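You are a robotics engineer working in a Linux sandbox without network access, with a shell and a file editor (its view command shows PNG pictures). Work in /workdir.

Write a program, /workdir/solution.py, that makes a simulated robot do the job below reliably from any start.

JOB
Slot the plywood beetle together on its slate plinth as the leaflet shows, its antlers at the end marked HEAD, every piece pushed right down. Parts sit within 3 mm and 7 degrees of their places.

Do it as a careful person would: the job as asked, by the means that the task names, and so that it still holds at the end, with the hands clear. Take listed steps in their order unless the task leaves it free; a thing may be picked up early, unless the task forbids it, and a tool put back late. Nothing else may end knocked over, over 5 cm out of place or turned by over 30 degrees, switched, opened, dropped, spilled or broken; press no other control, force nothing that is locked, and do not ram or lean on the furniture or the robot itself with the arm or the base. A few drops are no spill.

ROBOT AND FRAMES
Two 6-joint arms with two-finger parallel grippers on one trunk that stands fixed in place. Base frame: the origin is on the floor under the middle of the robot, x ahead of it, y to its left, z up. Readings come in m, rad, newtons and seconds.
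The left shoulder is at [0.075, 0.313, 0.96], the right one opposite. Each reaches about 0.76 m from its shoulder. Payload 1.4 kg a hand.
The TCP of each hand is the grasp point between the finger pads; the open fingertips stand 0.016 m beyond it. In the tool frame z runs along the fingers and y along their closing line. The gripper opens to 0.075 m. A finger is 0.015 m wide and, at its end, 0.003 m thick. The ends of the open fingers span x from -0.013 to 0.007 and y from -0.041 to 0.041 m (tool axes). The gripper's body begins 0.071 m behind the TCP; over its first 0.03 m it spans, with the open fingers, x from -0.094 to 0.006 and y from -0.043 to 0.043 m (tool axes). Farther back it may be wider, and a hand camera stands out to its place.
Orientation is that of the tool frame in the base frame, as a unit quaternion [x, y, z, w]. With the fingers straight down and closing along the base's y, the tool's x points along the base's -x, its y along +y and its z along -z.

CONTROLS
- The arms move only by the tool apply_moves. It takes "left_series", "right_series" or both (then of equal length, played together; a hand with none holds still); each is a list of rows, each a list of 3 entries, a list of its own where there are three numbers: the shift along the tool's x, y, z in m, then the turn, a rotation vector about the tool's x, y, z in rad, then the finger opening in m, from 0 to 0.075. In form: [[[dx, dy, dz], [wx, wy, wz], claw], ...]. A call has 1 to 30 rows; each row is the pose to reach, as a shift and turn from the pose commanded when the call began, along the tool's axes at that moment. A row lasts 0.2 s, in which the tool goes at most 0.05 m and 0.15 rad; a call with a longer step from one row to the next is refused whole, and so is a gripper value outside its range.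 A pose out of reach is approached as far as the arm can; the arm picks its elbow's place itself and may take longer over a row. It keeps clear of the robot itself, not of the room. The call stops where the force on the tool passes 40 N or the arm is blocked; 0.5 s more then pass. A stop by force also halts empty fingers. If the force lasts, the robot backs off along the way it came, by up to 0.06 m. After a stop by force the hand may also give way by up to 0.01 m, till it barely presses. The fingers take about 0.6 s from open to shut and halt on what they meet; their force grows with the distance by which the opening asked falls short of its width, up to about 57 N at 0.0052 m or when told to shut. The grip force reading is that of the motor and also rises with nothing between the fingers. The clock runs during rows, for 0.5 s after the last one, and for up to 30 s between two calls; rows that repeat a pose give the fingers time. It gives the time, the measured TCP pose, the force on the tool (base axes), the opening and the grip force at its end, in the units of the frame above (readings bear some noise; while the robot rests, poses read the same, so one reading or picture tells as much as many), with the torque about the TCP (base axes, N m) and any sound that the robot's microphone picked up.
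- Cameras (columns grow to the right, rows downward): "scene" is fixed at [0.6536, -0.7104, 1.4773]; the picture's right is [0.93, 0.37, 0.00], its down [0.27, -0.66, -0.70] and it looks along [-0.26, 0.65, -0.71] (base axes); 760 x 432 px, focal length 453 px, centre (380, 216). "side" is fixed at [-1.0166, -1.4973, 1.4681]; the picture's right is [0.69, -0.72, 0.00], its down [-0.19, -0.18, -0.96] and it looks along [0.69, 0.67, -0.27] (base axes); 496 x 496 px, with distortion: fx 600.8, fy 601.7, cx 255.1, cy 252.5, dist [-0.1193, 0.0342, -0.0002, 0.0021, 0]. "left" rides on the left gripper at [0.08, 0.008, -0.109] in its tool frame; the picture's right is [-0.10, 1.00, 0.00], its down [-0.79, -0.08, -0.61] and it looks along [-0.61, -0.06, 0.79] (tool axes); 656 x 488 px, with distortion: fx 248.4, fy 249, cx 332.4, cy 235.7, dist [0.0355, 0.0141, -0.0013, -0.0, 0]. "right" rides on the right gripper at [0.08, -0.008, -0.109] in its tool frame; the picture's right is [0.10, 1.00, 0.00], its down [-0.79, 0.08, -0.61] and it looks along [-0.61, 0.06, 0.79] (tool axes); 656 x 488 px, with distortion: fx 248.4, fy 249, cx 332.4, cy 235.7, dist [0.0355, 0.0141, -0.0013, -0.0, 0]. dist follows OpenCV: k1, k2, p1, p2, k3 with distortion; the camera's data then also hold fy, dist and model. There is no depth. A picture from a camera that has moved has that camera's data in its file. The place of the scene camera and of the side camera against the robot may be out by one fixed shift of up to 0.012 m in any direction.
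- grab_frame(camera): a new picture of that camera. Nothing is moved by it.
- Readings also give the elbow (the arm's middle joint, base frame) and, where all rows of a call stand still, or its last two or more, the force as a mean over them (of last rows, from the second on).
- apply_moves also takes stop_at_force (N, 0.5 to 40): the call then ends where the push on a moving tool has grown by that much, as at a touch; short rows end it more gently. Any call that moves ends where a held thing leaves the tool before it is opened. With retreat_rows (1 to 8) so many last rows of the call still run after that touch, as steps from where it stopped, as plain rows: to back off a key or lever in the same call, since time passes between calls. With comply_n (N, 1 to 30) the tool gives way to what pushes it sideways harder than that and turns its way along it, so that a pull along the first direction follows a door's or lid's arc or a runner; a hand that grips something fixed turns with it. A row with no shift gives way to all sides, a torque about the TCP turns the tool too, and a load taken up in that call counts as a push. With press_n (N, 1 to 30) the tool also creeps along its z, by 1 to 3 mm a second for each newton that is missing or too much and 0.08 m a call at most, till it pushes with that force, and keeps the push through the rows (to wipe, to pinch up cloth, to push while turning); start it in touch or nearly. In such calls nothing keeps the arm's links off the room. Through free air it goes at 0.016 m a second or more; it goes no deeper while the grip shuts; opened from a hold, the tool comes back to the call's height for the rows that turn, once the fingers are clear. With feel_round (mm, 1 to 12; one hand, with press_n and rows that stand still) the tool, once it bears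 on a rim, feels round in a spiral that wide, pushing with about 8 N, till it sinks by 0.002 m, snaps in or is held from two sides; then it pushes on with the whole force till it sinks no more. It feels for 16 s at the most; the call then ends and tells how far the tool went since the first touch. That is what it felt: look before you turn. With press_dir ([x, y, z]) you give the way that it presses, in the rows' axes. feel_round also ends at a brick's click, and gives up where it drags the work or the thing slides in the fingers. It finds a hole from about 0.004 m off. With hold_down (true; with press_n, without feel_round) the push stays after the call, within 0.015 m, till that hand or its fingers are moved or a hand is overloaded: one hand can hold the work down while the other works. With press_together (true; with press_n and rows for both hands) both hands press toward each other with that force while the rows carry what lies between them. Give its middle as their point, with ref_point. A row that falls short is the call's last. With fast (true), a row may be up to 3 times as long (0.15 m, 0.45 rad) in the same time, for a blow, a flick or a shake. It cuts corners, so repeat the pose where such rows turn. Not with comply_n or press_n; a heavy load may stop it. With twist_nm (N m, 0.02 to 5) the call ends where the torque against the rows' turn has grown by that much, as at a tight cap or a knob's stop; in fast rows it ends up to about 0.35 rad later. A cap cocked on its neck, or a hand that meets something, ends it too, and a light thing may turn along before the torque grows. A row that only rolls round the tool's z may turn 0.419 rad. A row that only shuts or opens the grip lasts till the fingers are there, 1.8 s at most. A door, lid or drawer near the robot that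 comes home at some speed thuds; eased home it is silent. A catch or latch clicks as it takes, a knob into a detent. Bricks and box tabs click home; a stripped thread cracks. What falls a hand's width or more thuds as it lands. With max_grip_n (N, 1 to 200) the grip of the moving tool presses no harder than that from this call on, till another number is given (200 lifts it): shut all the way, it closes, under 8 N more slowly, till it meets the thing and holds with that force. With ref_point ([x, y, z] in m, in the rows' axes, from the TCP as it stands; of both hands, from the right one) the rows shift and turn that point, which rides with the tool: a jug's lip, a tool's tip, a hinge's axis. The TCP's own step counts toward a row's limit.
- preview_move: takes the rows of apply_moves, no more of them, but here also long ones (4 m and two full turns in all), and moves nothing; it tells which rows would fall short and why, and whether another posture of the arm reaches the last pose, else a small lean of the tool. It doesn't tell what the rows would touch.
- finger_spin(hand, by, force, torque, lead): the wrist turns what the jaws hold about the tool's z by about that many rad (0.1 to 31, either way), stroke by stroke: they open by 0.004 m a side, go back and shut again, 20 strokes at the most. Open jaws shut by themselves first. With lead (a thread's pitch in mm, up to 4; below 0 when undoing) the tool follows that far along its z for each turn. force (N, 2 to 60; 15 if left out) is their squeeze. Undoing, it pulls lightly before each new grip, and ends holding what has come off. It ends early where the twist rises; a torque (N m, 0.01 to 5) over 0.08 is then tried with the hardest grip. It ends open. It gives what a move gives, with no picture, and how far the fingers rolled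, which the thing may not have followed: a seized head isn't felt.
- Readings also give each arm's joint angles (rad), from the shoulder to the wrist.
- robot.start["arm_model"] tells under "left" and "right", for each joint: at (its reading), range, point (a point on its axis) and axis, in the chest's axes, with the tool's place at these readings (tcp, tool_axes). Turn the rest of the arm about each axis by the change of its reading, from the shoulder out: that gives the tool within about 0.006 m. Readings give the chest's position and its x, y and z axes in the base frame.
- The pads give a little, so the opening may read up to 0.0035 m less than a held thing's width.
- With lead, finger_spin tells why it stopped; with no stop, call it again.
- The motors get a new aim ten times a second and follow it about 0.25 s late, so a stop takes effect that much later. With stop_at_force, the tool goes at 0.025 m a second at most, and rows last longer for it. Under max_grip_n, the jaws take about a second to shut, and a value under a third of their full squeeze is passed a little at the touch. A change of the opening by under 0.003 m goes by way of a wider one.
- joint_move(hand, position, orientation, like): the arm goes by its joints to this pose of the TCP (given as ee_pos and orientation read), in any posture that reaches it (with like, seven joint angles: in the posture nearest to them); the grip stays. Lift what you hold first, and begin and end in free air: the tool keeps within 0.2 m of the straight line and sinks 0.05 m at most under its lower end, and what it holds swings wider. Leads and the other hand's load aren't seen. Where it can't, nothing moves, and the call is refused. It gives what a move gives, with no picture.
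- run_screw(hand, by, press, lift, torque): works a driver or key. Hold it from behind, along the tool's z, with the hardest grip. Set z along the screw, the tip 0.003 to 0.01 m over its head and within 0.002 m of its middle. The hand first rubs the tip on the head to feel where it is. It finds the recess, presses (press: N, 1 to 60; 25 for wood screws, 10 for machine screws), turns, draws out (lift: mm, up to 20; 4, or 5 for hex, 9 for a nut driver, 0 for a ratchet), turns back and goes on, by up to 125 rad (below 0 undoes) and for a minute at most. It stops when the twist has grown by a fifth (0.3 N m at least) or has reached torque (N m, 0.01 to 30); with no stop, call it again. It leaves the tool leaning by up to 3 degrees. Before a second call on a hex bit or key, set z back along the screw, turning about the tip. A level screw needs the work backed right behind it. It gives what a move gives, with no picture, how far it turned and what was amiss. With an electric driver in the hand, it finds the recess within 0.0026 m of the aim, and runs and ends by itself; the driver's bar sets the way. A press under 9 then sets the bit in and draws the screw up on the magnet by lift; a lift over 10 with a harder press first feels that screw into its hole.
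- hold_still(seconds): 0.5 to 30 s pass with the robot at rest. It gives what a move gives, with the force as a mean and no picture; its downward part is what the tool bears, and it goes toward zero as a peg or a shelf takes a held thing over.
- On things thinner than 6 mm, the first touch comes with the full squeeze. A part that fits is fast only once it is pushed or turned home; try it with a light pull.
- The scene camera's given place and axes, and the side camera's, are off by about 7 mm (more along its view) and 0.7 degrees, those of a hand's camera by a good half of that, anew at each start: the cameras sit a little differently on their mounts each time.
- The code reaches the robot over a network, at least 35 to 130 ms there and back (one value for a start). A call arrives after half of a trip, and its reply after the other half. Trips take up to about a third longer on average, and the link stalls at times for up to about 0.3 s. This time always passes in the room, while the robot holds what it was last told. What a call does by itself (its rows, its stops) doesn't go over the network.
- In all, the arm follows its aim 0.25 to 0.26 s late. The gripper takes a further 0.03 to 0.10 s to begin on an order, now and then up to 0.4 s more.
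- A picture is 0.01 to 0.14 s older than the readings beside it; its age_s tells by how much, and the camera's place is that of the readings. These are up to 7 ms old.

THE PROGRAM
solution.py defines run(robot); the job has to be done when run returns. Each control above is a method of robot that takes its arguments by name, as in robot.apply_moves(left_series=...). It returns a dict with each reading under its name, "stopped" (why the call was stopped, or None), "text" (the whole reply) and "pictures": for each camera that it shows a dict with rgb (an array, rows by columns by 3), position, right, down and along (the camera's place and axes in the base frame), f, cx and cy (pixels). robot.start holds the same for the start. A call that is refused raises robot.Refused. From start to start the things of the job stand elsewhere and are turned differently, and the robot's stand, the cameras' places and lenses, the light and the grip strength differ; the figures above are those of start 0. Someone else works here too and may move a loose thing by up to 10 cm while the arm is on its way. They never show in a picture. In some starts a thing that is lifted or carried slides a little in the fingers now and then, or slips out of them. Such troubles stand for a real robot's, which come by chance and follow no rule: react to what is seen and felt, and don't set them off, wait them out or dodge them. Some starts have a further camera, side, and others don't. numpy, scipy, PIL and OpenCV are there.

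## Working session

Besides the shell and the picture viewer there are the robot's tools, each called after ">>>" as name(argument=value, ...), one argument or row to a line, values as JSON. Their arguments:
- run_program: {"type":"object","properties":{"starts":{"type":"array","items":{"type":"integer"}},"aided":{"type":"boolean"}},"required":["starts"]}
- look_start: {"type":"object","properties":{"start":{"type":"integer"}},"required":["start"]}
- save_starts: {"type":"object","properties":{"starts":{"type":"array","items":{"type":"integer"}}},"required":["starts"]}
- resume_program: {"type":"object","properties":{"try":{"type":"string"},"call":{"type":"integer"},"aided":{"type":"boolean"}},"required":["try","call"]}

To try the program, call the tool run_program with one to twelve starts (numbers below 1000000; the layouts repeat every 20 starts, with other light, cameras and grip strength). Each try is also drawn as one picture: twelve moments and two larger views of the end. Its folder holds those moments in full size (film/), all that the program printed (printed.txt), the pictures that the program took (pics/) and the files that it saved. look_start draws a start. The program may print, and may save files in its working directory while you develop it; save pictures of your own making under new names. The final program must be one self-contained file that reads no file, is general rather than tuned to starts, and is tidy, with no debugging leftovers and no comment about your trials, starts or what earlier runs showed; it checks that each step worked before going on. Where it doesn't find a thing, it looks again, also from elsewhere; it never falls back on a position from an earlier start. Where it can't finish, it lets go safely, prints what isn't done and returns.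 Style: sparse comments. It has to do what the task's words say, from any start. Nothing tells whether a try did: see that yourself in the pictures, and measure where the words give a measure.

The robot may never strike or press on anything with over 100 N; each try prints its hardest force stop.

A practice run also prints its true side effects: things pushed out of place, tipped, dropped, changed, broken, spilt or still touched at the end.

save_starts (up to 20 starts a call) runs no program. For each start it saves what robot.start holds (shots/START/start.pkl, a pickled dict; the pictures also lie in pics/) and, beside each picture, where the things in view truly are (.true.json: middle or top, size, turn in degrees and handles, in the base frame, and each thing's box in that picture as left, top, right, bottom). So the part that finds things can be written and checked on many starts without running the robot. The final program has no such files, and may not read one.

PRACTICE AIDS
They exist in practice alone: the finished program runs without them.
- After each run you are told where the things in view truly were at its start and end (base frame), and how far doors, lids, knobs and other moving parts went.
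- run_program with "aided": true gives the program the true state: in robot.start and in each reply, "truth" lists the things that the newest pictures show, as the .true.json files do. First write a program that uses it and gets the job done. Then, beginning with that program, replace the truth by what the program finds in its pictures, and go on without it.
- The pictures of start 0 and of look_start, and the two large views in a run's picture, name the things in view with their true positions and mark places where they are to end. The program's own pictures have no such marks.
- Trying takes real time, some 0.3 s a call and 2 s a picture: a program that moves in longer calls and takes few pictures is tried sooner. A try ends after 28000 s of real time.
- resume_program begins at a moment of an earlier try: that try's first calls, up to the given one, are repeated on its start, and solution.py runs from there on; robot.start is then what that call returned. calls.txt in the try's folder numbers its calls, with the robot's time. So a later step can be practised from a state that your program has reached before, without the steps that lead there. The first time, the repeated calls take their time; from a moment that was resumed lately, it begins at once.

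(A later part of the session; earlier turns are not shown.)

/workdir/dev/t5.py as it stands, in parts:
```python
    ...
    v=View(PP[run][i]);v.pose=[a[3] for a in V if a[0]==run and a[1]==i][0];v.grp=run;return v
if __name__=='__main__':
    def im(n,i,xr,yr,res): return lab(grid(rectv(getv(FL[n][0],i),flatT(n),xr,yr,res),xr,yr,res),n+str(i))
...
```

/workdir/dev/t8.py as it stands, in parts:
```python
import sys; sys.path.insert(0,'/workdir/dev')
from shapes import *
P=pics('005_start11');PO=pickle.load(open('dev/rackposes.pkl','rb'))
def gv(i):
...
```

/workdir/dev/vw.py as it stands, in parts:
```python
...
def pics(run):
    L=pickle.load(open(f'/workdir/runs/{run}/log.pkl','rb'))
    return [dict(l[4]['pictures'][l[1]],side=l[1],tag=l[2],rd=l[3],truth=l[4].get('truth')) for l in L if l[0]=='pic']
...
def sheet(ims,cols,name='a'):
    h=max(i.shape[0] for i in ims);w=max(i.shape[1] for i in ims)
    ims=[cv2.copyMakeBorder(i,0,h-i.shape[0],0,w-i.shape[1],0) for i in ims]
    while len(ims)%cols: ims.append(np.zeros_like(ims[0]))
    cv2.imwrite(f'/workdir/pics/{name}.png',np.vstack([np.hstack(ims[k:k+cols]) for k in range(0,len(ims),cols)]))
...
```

View /workdir/pics/a.png

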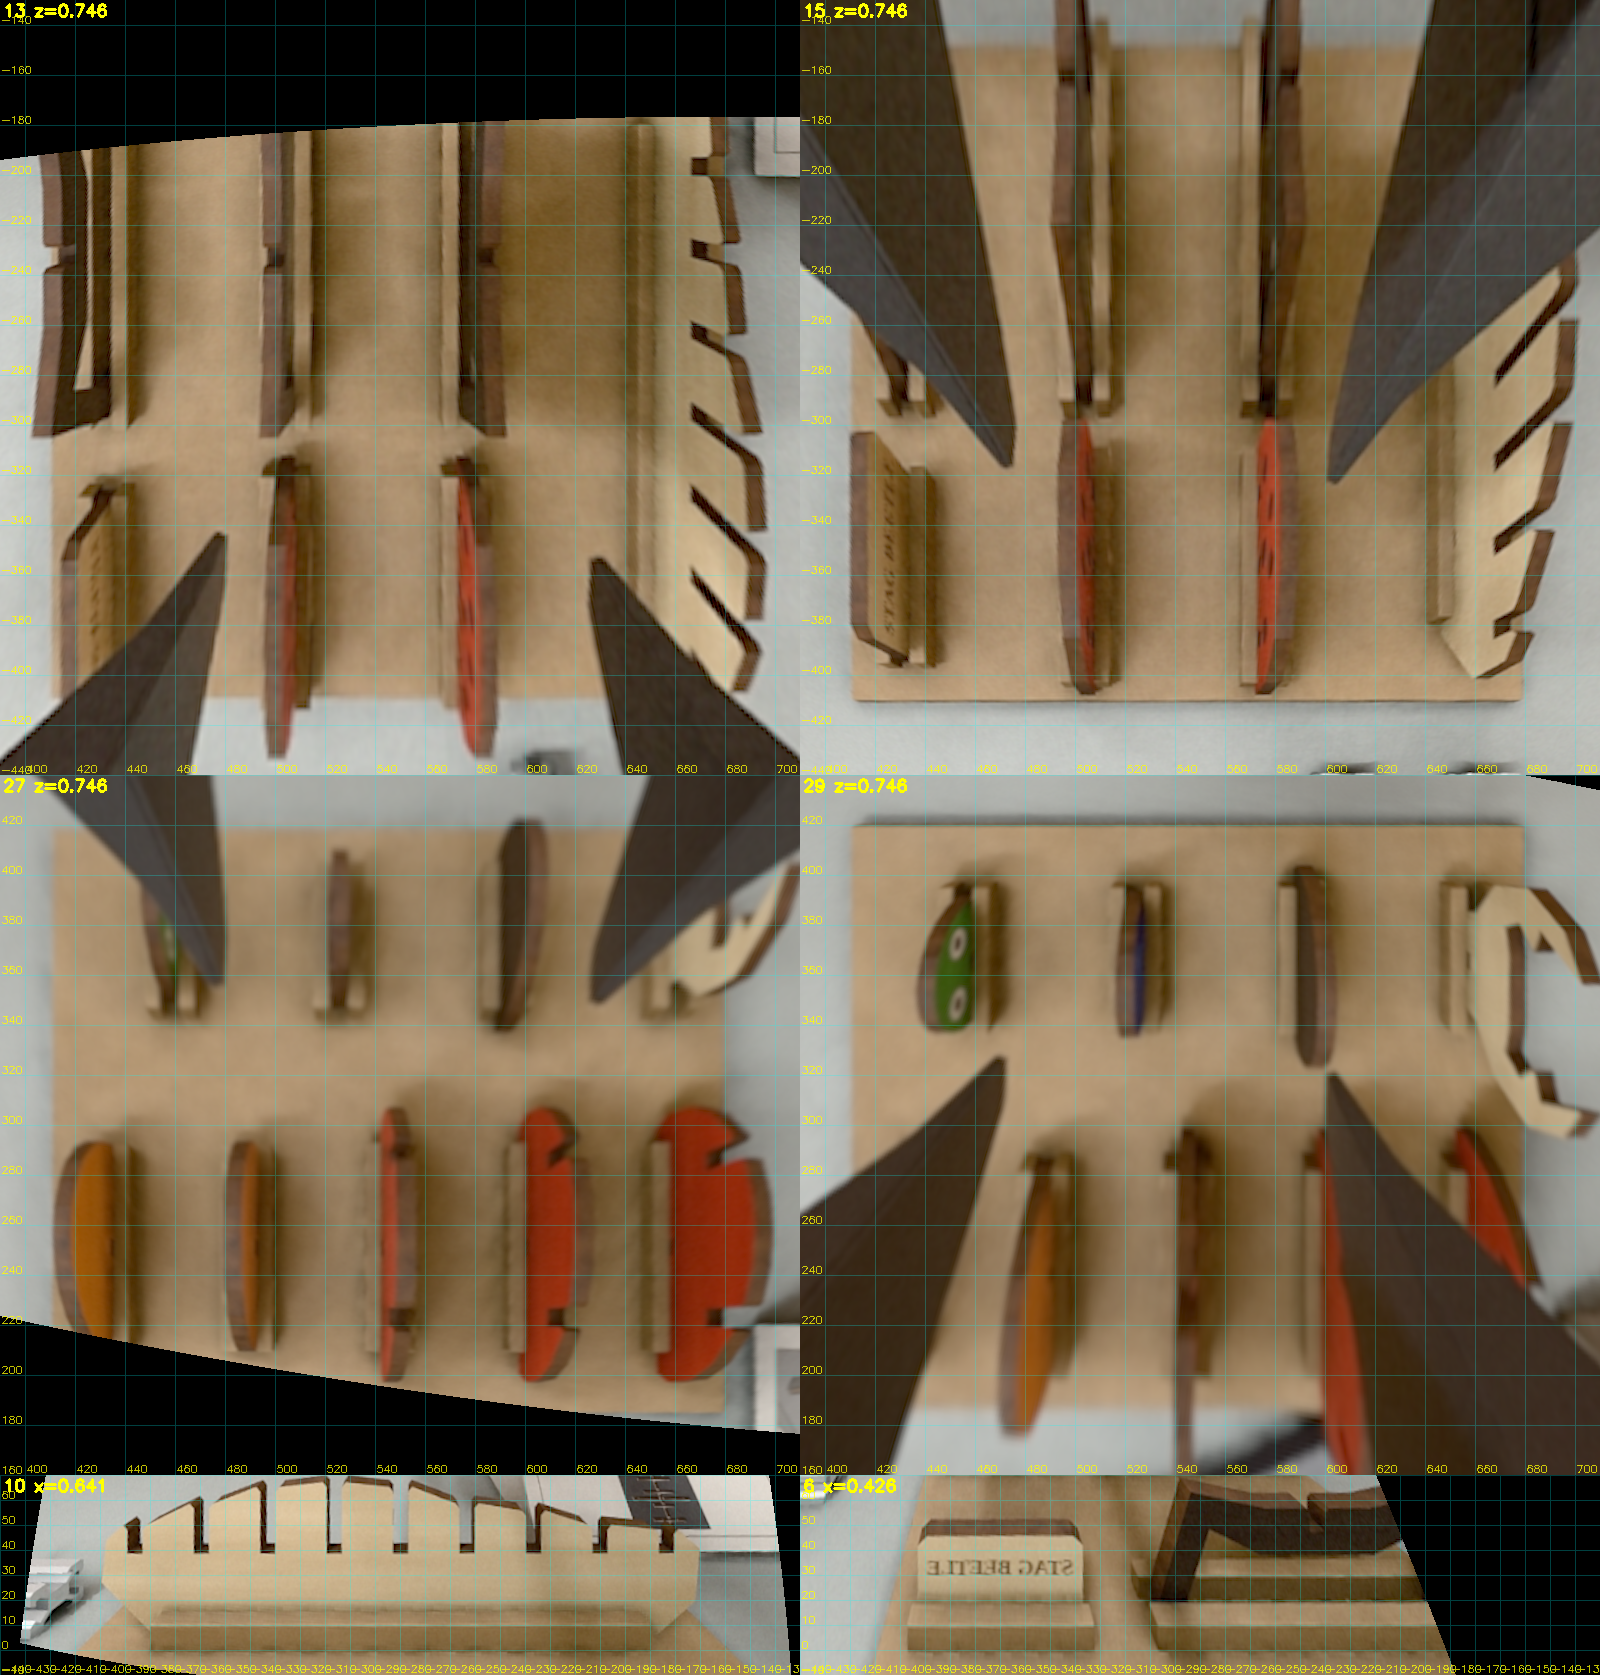

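```bash
cd /workdir; cat > dev/t9.py <<'EOF'
import sys; sys.path.insert(0,'/workdir/dev')
from shapes import *
def crop(c,box,z,p=.5):
    im=g(cv2.resize(c['rgb'][box[1]:box[3],box[0]:box[2],::-1],None,fx=z,fy=z,interpolation=cv2.INTER_CUBIC),p)
    im=np.ascontiguousarray(im)
    for u in range((box[0]//50+1)*50,box[2],50): cv2.putText(im,'|%d'%u,(int((u-box[0]+.5)*z)-2,10),0,.4,(0,255,255),1)
    for v in range((box[1]//50+1)*50,box[3],50): cv2.putText(im,'-%d'%v,(0,int((v-box[1]+.5)*z)+4),0,.4,(0,255,255),1)
    return im
if __name__=='__main__':
  P=pics('005_start11');Q=pics('006_start11')
  sheet([crop(P[10],(120,180,540,488),2.2),crop(Q[7],(120,180,540,488),2.2),crop(Q[5],(140,230,470,420),2.8),crop(Q[6],(200,230,530,420),2.8)],2)
EOF
python3 dev/t9.py; ls runs/006_start11/film
```

```text
00_0s.png
01_6s.png
02_6s.png
03_11s.png
04_11s.png
05_20s.png
06_20s.png
07_27s.png
08_27s.png
09_34s.png
10_34s.png
11_37s.png
```

View /workdir/pics/a.png

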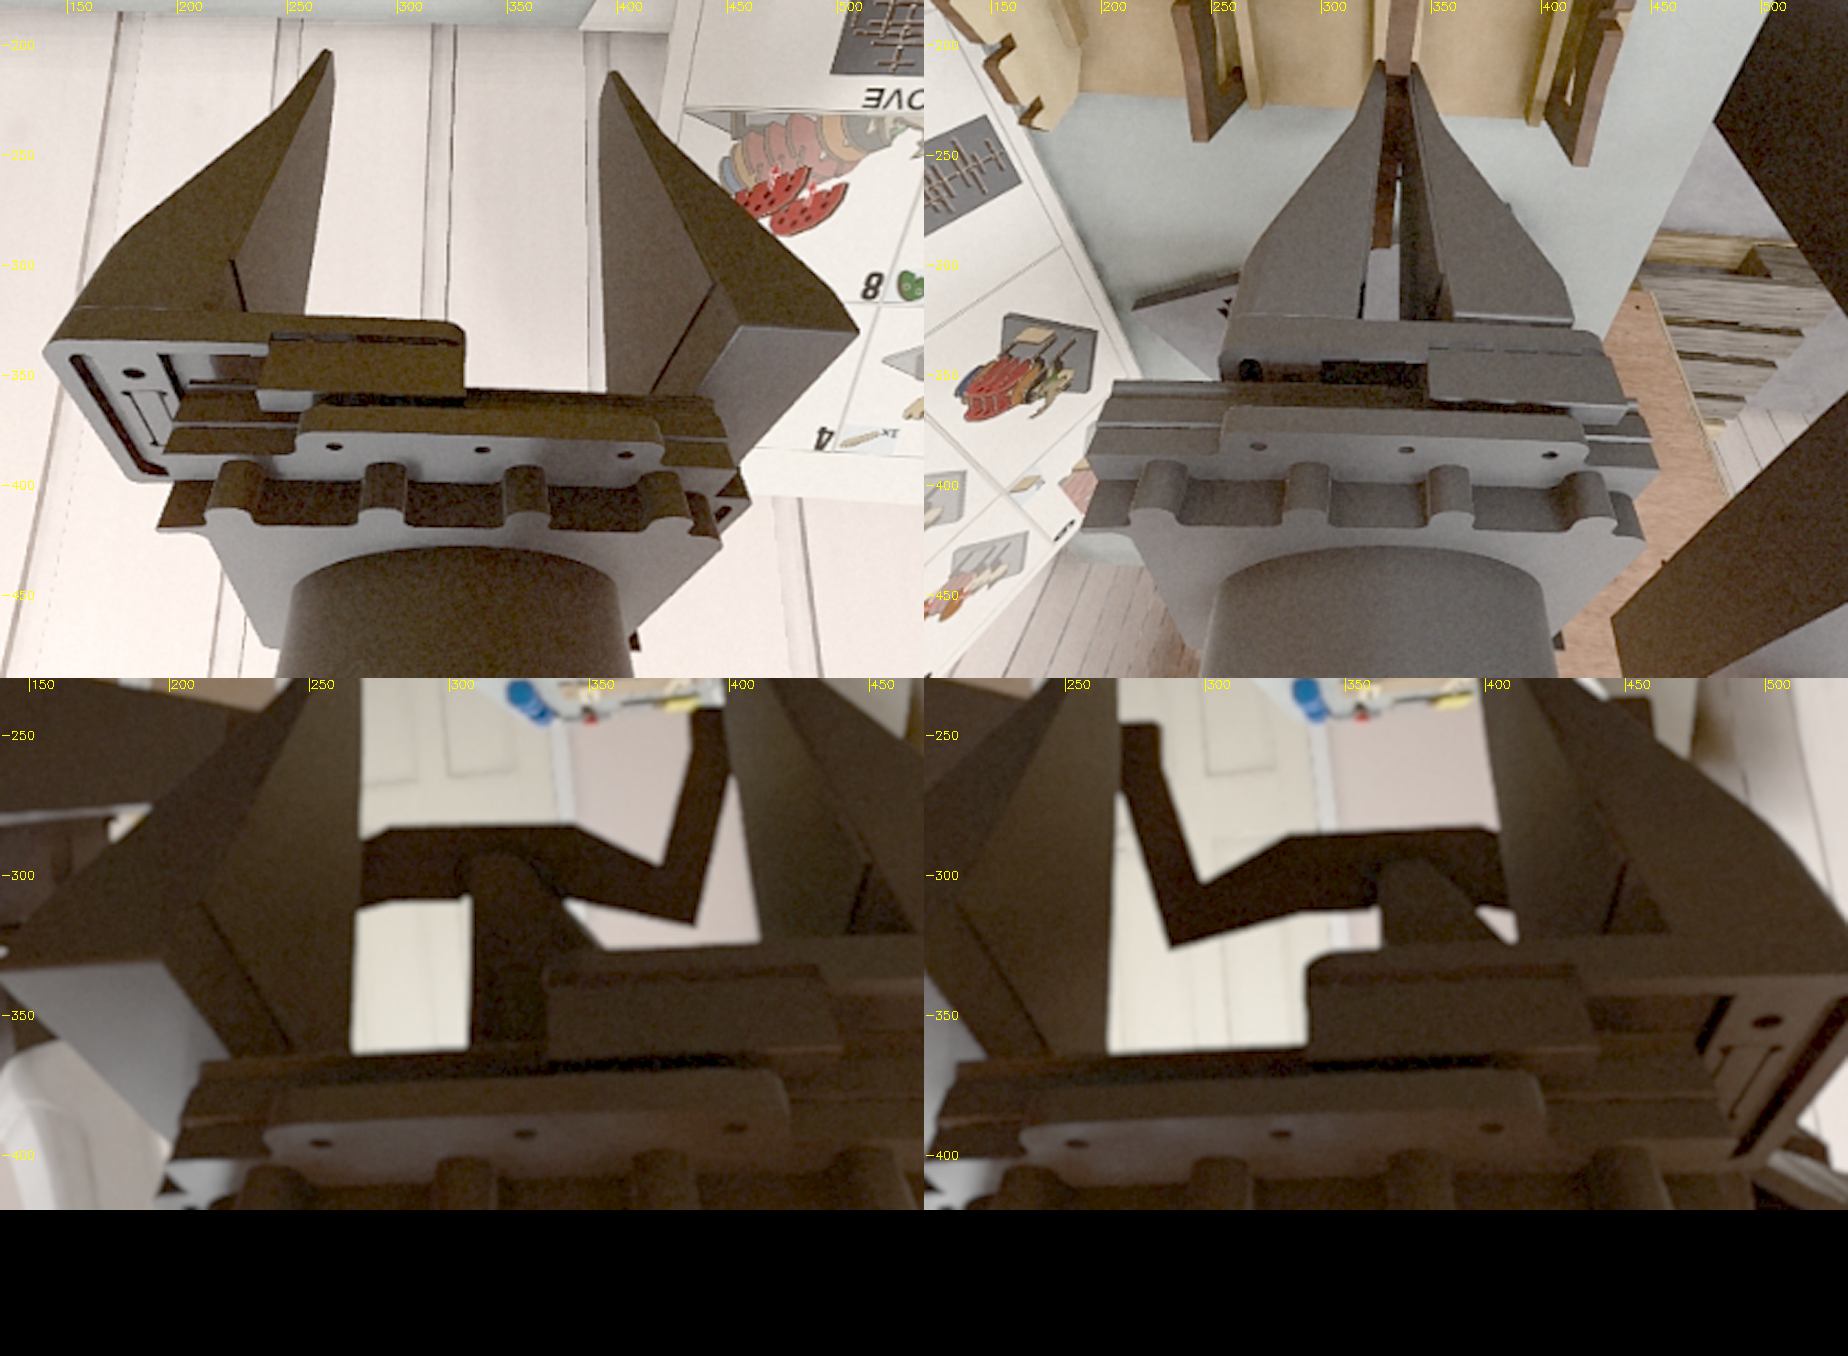

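```bash
cd /workdir; ls; ls src dev runs; wc -l src/* dev/*.py; cat solution.py
```

```text
dev
pics
runs
shots
solution.py
src
start0
dev:
__pycache__
ba.py
e1.py
eng.py
flatposes.pkl
geo.py
kin0.py
mot0.py
mot1.py
rackposes.pkl
shapes.py
t1.py
t2.py
t3.py
t4.py
t5.py
t6.py
t7.py
t8.py
t9.py
vw.py

runs:
002_start2
003_start3
004_start4
005_start11
006_start11
007_start14
007_start15
007_start18
007_start3
007_start6

src:
a_base.py
b_solid.py
c_view.py
   43 src/a_base.py
   55 src/b_solid.py
  158 src/c_view.py
   48 dev/ba.py
   20 dev/e1.py
   43 dev/eng.py
   12 dev/geo.py
   31 dev/kin0.py
   38 dev/mot0.py
   60 dev/mot1.py
   63 dev/shapes.py
   22 dev/t1.py
    7 dev/t2.py
   36 dev/t3.py
   15 dev/t4.py
   17 dev/t5.py
   50 dev/t6.py
   11 dev/t7.py
   11 dev/t8.py
   11 dev/t9.py
   35 dev/vw.py
  786 total
import sys; sys.path.insert(0,'/workdir/dev')
from mot1 import *
def run(robot):
    h=Hand(robot,'right'); l=Hand(robot,'left')
    T=robot.start['truth']
    pl=[t for t in T if t['name']=='slate plinth'][0]['centre']; sp=[t for t in T if t['name']=='beetle spine'][0]['centre']
    ox,oy=sp[0]-.65,sp[1]+.28
    PARTS=dict(spine=(h,.65,-.28,.064),leg=(h,.505,-.225,.05),wing=(h,.505,-.36,.046),plate=(h,.435,-.36,.036),large=(l,.545,.25,.056),middle=(l,.49,.25,.047),neck=(l,.59,.37,.045),tail=(l,.525,.37,.038),head=(l,.46,.37,.038),antlers=(l,.655,.37,.036))
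    job={.405:[('spine',0)],.392:[('leg',-.055),('wing',.075)],.426:[('plate',-.06),('large',.06)],.39:[('middle',-.085),('neck',0.0),('tail',.085)],.377:[('head',-.05),('antlers',.05)]}[pl[0]]
    def park(hand): 
        hand.go([hand.p[0],hand.p[1],0.9]); hand.go([.3,.38*(1 if hand is l else -1),.93],DOWN)
    park(l);park(h)
    for name,y in job:
        hand,px,py,ht=PARTS[name];px+=ox;py+=oy
        sg=1 if hand is h else -1
        R=Rz(sg*90*D)@DOWN
        hand.go([px,py,0.87],R,w=0.035,hold=1); hand.pic(tag='above')
        z=.746+ht-.004
        hand.go([px,py,z],R,v=0.015,hold=1); hand.pic(tag='down')
        hand.go([px,py,z],R,w=0.0,hold=4,max_grip_n=30)
        hand.go([px,py,0.89],R,v=0.015); hand.pic(tag='up')
        R2=Ry(-35*D)@R
        b=np.array([pl[0]+.03,pl[1]+y,.756]); p=b-R2[:,2]*ht
        hand.go(p+[0,0,.08],R2,hold=1); hand.pic(tag='carry')
        hand.go(p,R2,v=.015)
        hand.go(p,R2,w=.03,hold=3)
        hand.go(p-R2[:,2]*.06,R2,v=.01)
        hand.go([pl[0],pl[1]+y*.5,.86],R,w=.075)
        for yaw,tilt,d,zz in ((sg*30,10,.05,.82),(sg*90,10,.05,.82),(sg*60,15,.055,.785),(sg*120,15,.055,.785),(sg*10,15,.055,.785)):
            c=np.array([pl[0],pl[1]+y,zz])+Rz(yaw*D)@[d,0,0]
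            if hand.go(c,Rz(yaw*D)@Ry(-tilt*D)@DOWN,hold=1): hand.pic(tag='flat '+name)
        park(hand)
    save()
```

```bash
cd /workdir; cat src/a_base.py src/b_solid.py src/c_view.py
```

```text
import cv2
import numpy as np
from scipy.spatial.transform import Rotation

DEG = np.pi / 180
MM = 1e-3
X, Y, Z = np.eye(3)


def turn(vector):
    return cv2.Rodrigues(np.asarray(vector, float))[0]


def rotvec(R):
    return Rotation.from_matrix(R).as_rotvec()


def frame(R=None, p=(0, 0, 0)):
    T = np.eye(4)
    if R is not None:
        T[:3, :3] = R
    T[:3, 3] = p
    return T


def inv(T):
    return frame(T[:3, :3].T, -T[:3, :3].T @ T[:3, 3])


def carry(T, points):
    return np.asarray(points) @ T[:3, :3].T + T[:3, 3]


def twist(v):
    return frame(turn(v[3:]), v[:3])


def untwist(T):
    return np.r_[T[:3, 3], rotvec(T[:3, :3])]


def shifted(T, d):
    return frame(T[:3, :3], T[:3, 3] + d)
class Solid:
    """Flat faces with a colour each, and the edges between them."""

    def __init__(self):
        self.faces, self.normal, self.colour, self.edges = [], [], [], []

    def face(self, corners, normal, colour):
        self.faces.append(np.asarray(corners, float))
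        self.normal.append(normal)
        self.colour.append(colour)
        return len(self.faces) - 1

    def prism(self, outline, axis, lo, hi, colour, rim=None):
        outline = np.asarray(outline, float)
        nxt = np.roll(outline, -1, 0)
        sense = np.sign((outline[:, 0] * nxt[:, 1] - outline[:, 1] * nxt[:, 0]).sum())
        a, b = (np.insert(outline, axis, h, 1) * MM for h in (lo, hi))
        first = self.face(a, -np.eye(3)[axis], colour)
        self.face(b, np.eye(3)[axis], colour)
        n = len(outline)
        for i in range(n):
            j = (i + 1) % n
            d = sense * (outline[j] - outline[i])
            normal = np.insert([d[1], -d[0]], axis, 0) / np.hypot(*d)
            side = self.face([a[i], a[j], b[j], b[i]], normal, rim or colour)
            self.edges += [(a[i], a[j], side, first), (b[i], b[j], side, first + 1),
                           (a[j], b[j], side, first + 2 + j)]
        return self

    def box(self, xs, ys, zs, colour, side=None):
        return self.prism(rectangle(xs, ys), 2, *zs, colour, side)

    def patch(self, outline, axis, at, sign, colour):
        corners = np.insert(np.asarray(outline, float), axis, at + 0.02 * sign, 1) * MM
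        k = self.face(corners, sign * np.eye(3)[axis], colour)
        self.edges += [(a, b, k, k) for a, b in zip(corners, np.roll(corners, -1, 0))]
        return self

    def done(self):
        self.normal = np.array(self.normal, float)
        self.colour = np.array(self.colour, float)
        self.anchor = np.array([f[0] for f in self.faces])
        self.corners = np.vstack(self.faces)
        self.first = np.cumsum([0] + [len(f) for f in self.faces])
        self.a, self.b, self.f0, self.f1 = (np.array(c) for c in zip(*self.edges))
        return self


def rectangle(xs, ys):
    return [(xs[0], ys[0]), (xs[1], ys[0]), (xs[1], ys[1]), (xs[0], ys[1])]


class Body:
    def __init__(self, name, solid, pose):
        self.name, self.solid, self.pose = name, solid, pose
NEAR = 0.015
GAMMA = 2.2


class View:
    """A picture with its camera; all geometry is done in an ideal pinhole image."""

    def __init__(self, picture):
        self.picture = picture
        self.light = cv2.GaussianBlur((picture["rgb"].astype(np.float32) / 255) ** GAMMA, (0, 0), 0.5)
        self.h, self.w = self.light.shape[:2]
        self.dist = np.array(picture.get("dist", np.zeros(5)), float)
        self.f = picture["f"] * (1 + 2.5 * max(self.dist[0], 0))
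        self.c = np.array([picture["cx"], picture["cy"]])
        axes = np.array([picture[k] for k in ("right", "down", "along")]).T
        self.told = frame(Rotation.from_matrix(axes).as_matrix(), picture["position"])
        self.pose = self.told

    def project(self, points):
        return self.f * points[..., :2] / points[..., 2:] + self.c

    def pixel(self, uv):
        x, y = np.moveaxis((uv - self.c) / self.f, -1, 0)
        k1, k2, p1, p2, k3 = self.dist
        r = x * x + y * y
        s = 1 + r * (k1 + r * (k2 + r * k3))
        u = self.picture["f"] * (x * s + 2 * p1 * x * y + p2 * (r + 2 * x * x))
        v = self.picture.get("fy", self.picture["f"]) * (y * s + p1 * (r + 2 * y * y) + 2 * p2 * x * y)
        return np.stack([u, v], -1) + self.c

    def inside(self, uv, margin=2):
        px = self.pixel(uv)
        near = (np.abs(uv - self.c) < (self.w * 0.7, self.h * 0.7)).all(-1)
        return near & (px > margin).all(-1) & (px < (self.w - 1 - margin, self.h - 1 - margin)).all(-1)

    def sample(self, uv):
        px = self.pixel(uv).astype(np.float32)
        return cv2.remap(self.light, px, None, cv2.INTER_CUBIC, borderMode=cv2.BORDER_REPLICATE).clip(0)

    def render(self, bodies):
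        """Face number and inverse depth of every pixel, and the colour of every face."""
        ids = np.zeros((self.h, self.w), np.int32)
        near = np.zeros((self.h, self.w), np.float32)
        xs = ((np.arange(self.w) - self.c[0]) / self.f).astype(np.float32)
        ys = ((np.arange(self.h) - self.c[1]) / self.f).astype(np.float32)
        colours, starts = [np.full((1, 3), np.nan)], [1]
        to_camera = inv(self.pose)
        for body in bodies:
            s, T = body.solid, to_camera @ body.pose
            normal = s.normal @ T[:3, :3].T
            offset = (normal * carry(T, s.anchor)).sum(1)
            corners = carry(T, s.corners)
            for k in np.flatnonzero(offset < -1e-6):
                poly = clip_near(corners[s.first[k]:s.first[k + 1]])
                if poly is None:
                    continue
                uv = self.project(poly)
                u0, v0 = np.maximum(uv.min(0), 0).astype(int)
                u1, v1 = np.minimum(uv.max(0) + 2, (self.w, self.h)).astype(int)
                if u1 <= u0 or v1 <= v0:
                    continue
                mask = np.zeros((v1 - v0, u1 - u0), np.uint8)
                cv2.fillPoly(mask, [np.round((uv - (u0, v0)) * 16).astype(np.int32)], 1, shift=4)
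                n = (normal[k] / offset[k]).astype(np.float32)
                w = n[0] * xs[u0:u1] + (n[1] * ys[v0:v1, None] + n[2])
                w = np.clip(w, 1 / poly[:, 2].max(), 1 / poly[:, 2].min())
                hit = (mask > 0) & (w > near[v0:v1, u0:u1])
                near[v0:v1, u0:u1][hit] = w[hit]
                ids[v0:v1, u0:u1][hit] = starts[-1] + k
            colours.append(s.colour * (0.78 + 0.22 * s.normal @ body.pose[2, :3])[:, None])
            starts.append(starts[-1] + len(s.faces))
        return ids, near, np.vstack(colours), starts

    def edge_points(self, bodies, wanted, step=4.0):
        """Points on the visible edges of the wanted bodies, with the colour step expected there."""
        ids, near, colours, starts = self.render(bodies)
        tone = np.log(colours + 12)
        rows = []
        for index, body in enumerate(bodies):
            if body not in wanted:
                continue
            s, T = body.solid, inv(self.pose) @ body.pose
            front = ((s.normal @ T[:3, :3].T) * carry(T, s.anchor)).sum(1) < 0
            a, b = carry(T, s.a), carry(T, s.b)
            size = np.linalg.norm(b - a, axis=1) * self.f / np.maximum((a[:, 2] + b[:, 2]) / 2, 0.06)
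            count = np.where((front[s.f0] | front[s.f1]) & (size > 2.5), np.clip(size // step, 1, 120), 0).astype(int)
            e = np.repeat(np.arange(len(count)), count)
            t = (np.arange(len(e)) - np.repeat(np.cumsum(count) - count, count) + 0.75) / (count[e] + 0.5)
            P = a[e] + t[:, None] * (b - a)[e]
            keep = P[:, 2] > 2 * NEAR
            e, t, P = e[keep], t[keep], P[keep]
            uv = self.project(P)
            d = (b - a)[e]
            along = d[:, :2] - P[:, :2] * d[:, 2:] / P[:, 2:]
            length = np.linalg.norm(along, axis=1) + 1e-12
            normal = along[:, ::-1] * (1, -1) / length[:, None]
            keep = self.inside(uv, 4) & (uv > 3).all(1) & (uv < (self.w - 4, self.h - 4)).all(1)
            keep &= length * self.f / P[:, 2] > 2.5
            e, t, P, uv, normal = e[keep], t[keep], P[keep], uv[keep], normal[keep]
            side, own, clear = [], False, True
            for sign in (-1.6, 1.6):
                u, v = np.round(uv + sign * normal).astype(int).T
                k = ids[v, u]
                mine = (k == starts[index] + s.f0[e]) | (k == starts[index] + s.f1[e])
                same = (k >= starts[index]) & (k < starts[index + 1])
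                slack = np.where(same, 0.008, 0.003)
                own, clear = own | mine, clear & (mine | (near[v, u] * (P[:, 2] - slack) < 1))
                side.append(k)
            jump = tone[side[1]] - tone[side[0]]
            keep = own & clear & (side[0] != side[1]) & ~(np.linalg.norm(jump, axis=1) < 0.16)
            local = s.a[e] + t[:, None] * (s.b - s.a)[e]
            rows.append([c[keep] for c in (np.full(len(e), index), local, uv, normal, jump, e, t)])
        return [np.concatenate(c) for c in zip(*rows)]

    def candidates(self, uv, normal, jump, reach, scale=1.0):
        """Up to five picture edges along each normal: their offsets and how well they match."""
        n = int(reach / scale) + 5
        s = np.arange(-n, n + 1) * scale
        line = uv[:, None] + s[:, None] * normal[:, None]
        across = normal[:, None, ::-1] * (1.2, -1.2)
        profile = sum(self.sample(line + k * across) for k in (-1, 0, 1)) / 3
        tone = np.log(255 * profile ** (1 / GAMMA) + 12)
        slope = tone[:, 2:] - tone[:, :-2]
        slope -= 0.4 * slope.mean(2, keepdims=True)
        known = np.isfinite(jump[:, 0])
        want = np.nan_to_num(jump - 0.4 * jump.mean(1, keepdims=True))
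        strength = np.linalg.norm(want, axis=1)
        size = np.linalg.norm(slope, axis=2) + 1e-6
        agree = np.einsum("nsc,nc->ns", slope, want) / size / (strength[:, None] + 1e-6)
        agree = np.where(known[:, None], agree.clip(0) ** 2, 0.4)
        score = size * agree * self.inside(line[:, 1:-1])
        peak = np.zeros_like(score)
        peak[:, 3:-3] = score[:, 3:-3] * (score[:, 3:-3] >= score[:, 2:-4]) * (score[:, 3:-3] > score[:, 4:-2])
        k = np.argsort(-peak, 1)[:, :5]
        row = np.arange(len(k))[:, None]
        value = peak[row, k]
        k = k.clip(3, score.shape[1] - 4)
        rise = profile[:, 2:] - profile[:, :-2]
        g = np.stack([(rise[row, k + j] * rise[row, k]).sum(-1) for j in range(-3, 4)], -1)
        top = 1 + g[..., 1:6].argmax(-1)[..., None]
        lo, mid, hi = (np.take_along_axis(g, top + j, -1)[..., 0] for j in (-1, 0, 1))
        fine = (0.5 * (hi - lo) / np.maximum(2 * mid - lo - hi, 1e-6)).clip(-1, 1)
        offset = (k + top[..., 0] - 3 + fine + 1 - n) * scale
        level = 0.10 + 0.15 * np.where(known, strength, 0.4)[:, None]
        return offset, value ** 2 / (value ** 2 + level ** 2)


def clip_near(poly):
    ahead = poly[:, 2] > NEAR
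    if ahead.all() or not ahead.any():
        return poly if ahead.all() else None
    out = []
    for a, b in zip(poly, np.roll(poly, -1, 0)):
        if a[2] > NEAR:
            out.append(a)
        if (a[2] > NEAR) != (b[2] > NEAR):
            out.append(a + (b - a) * (NEAR - a[2]) / (b[2] - a[2]))
    return np.array(out)
```

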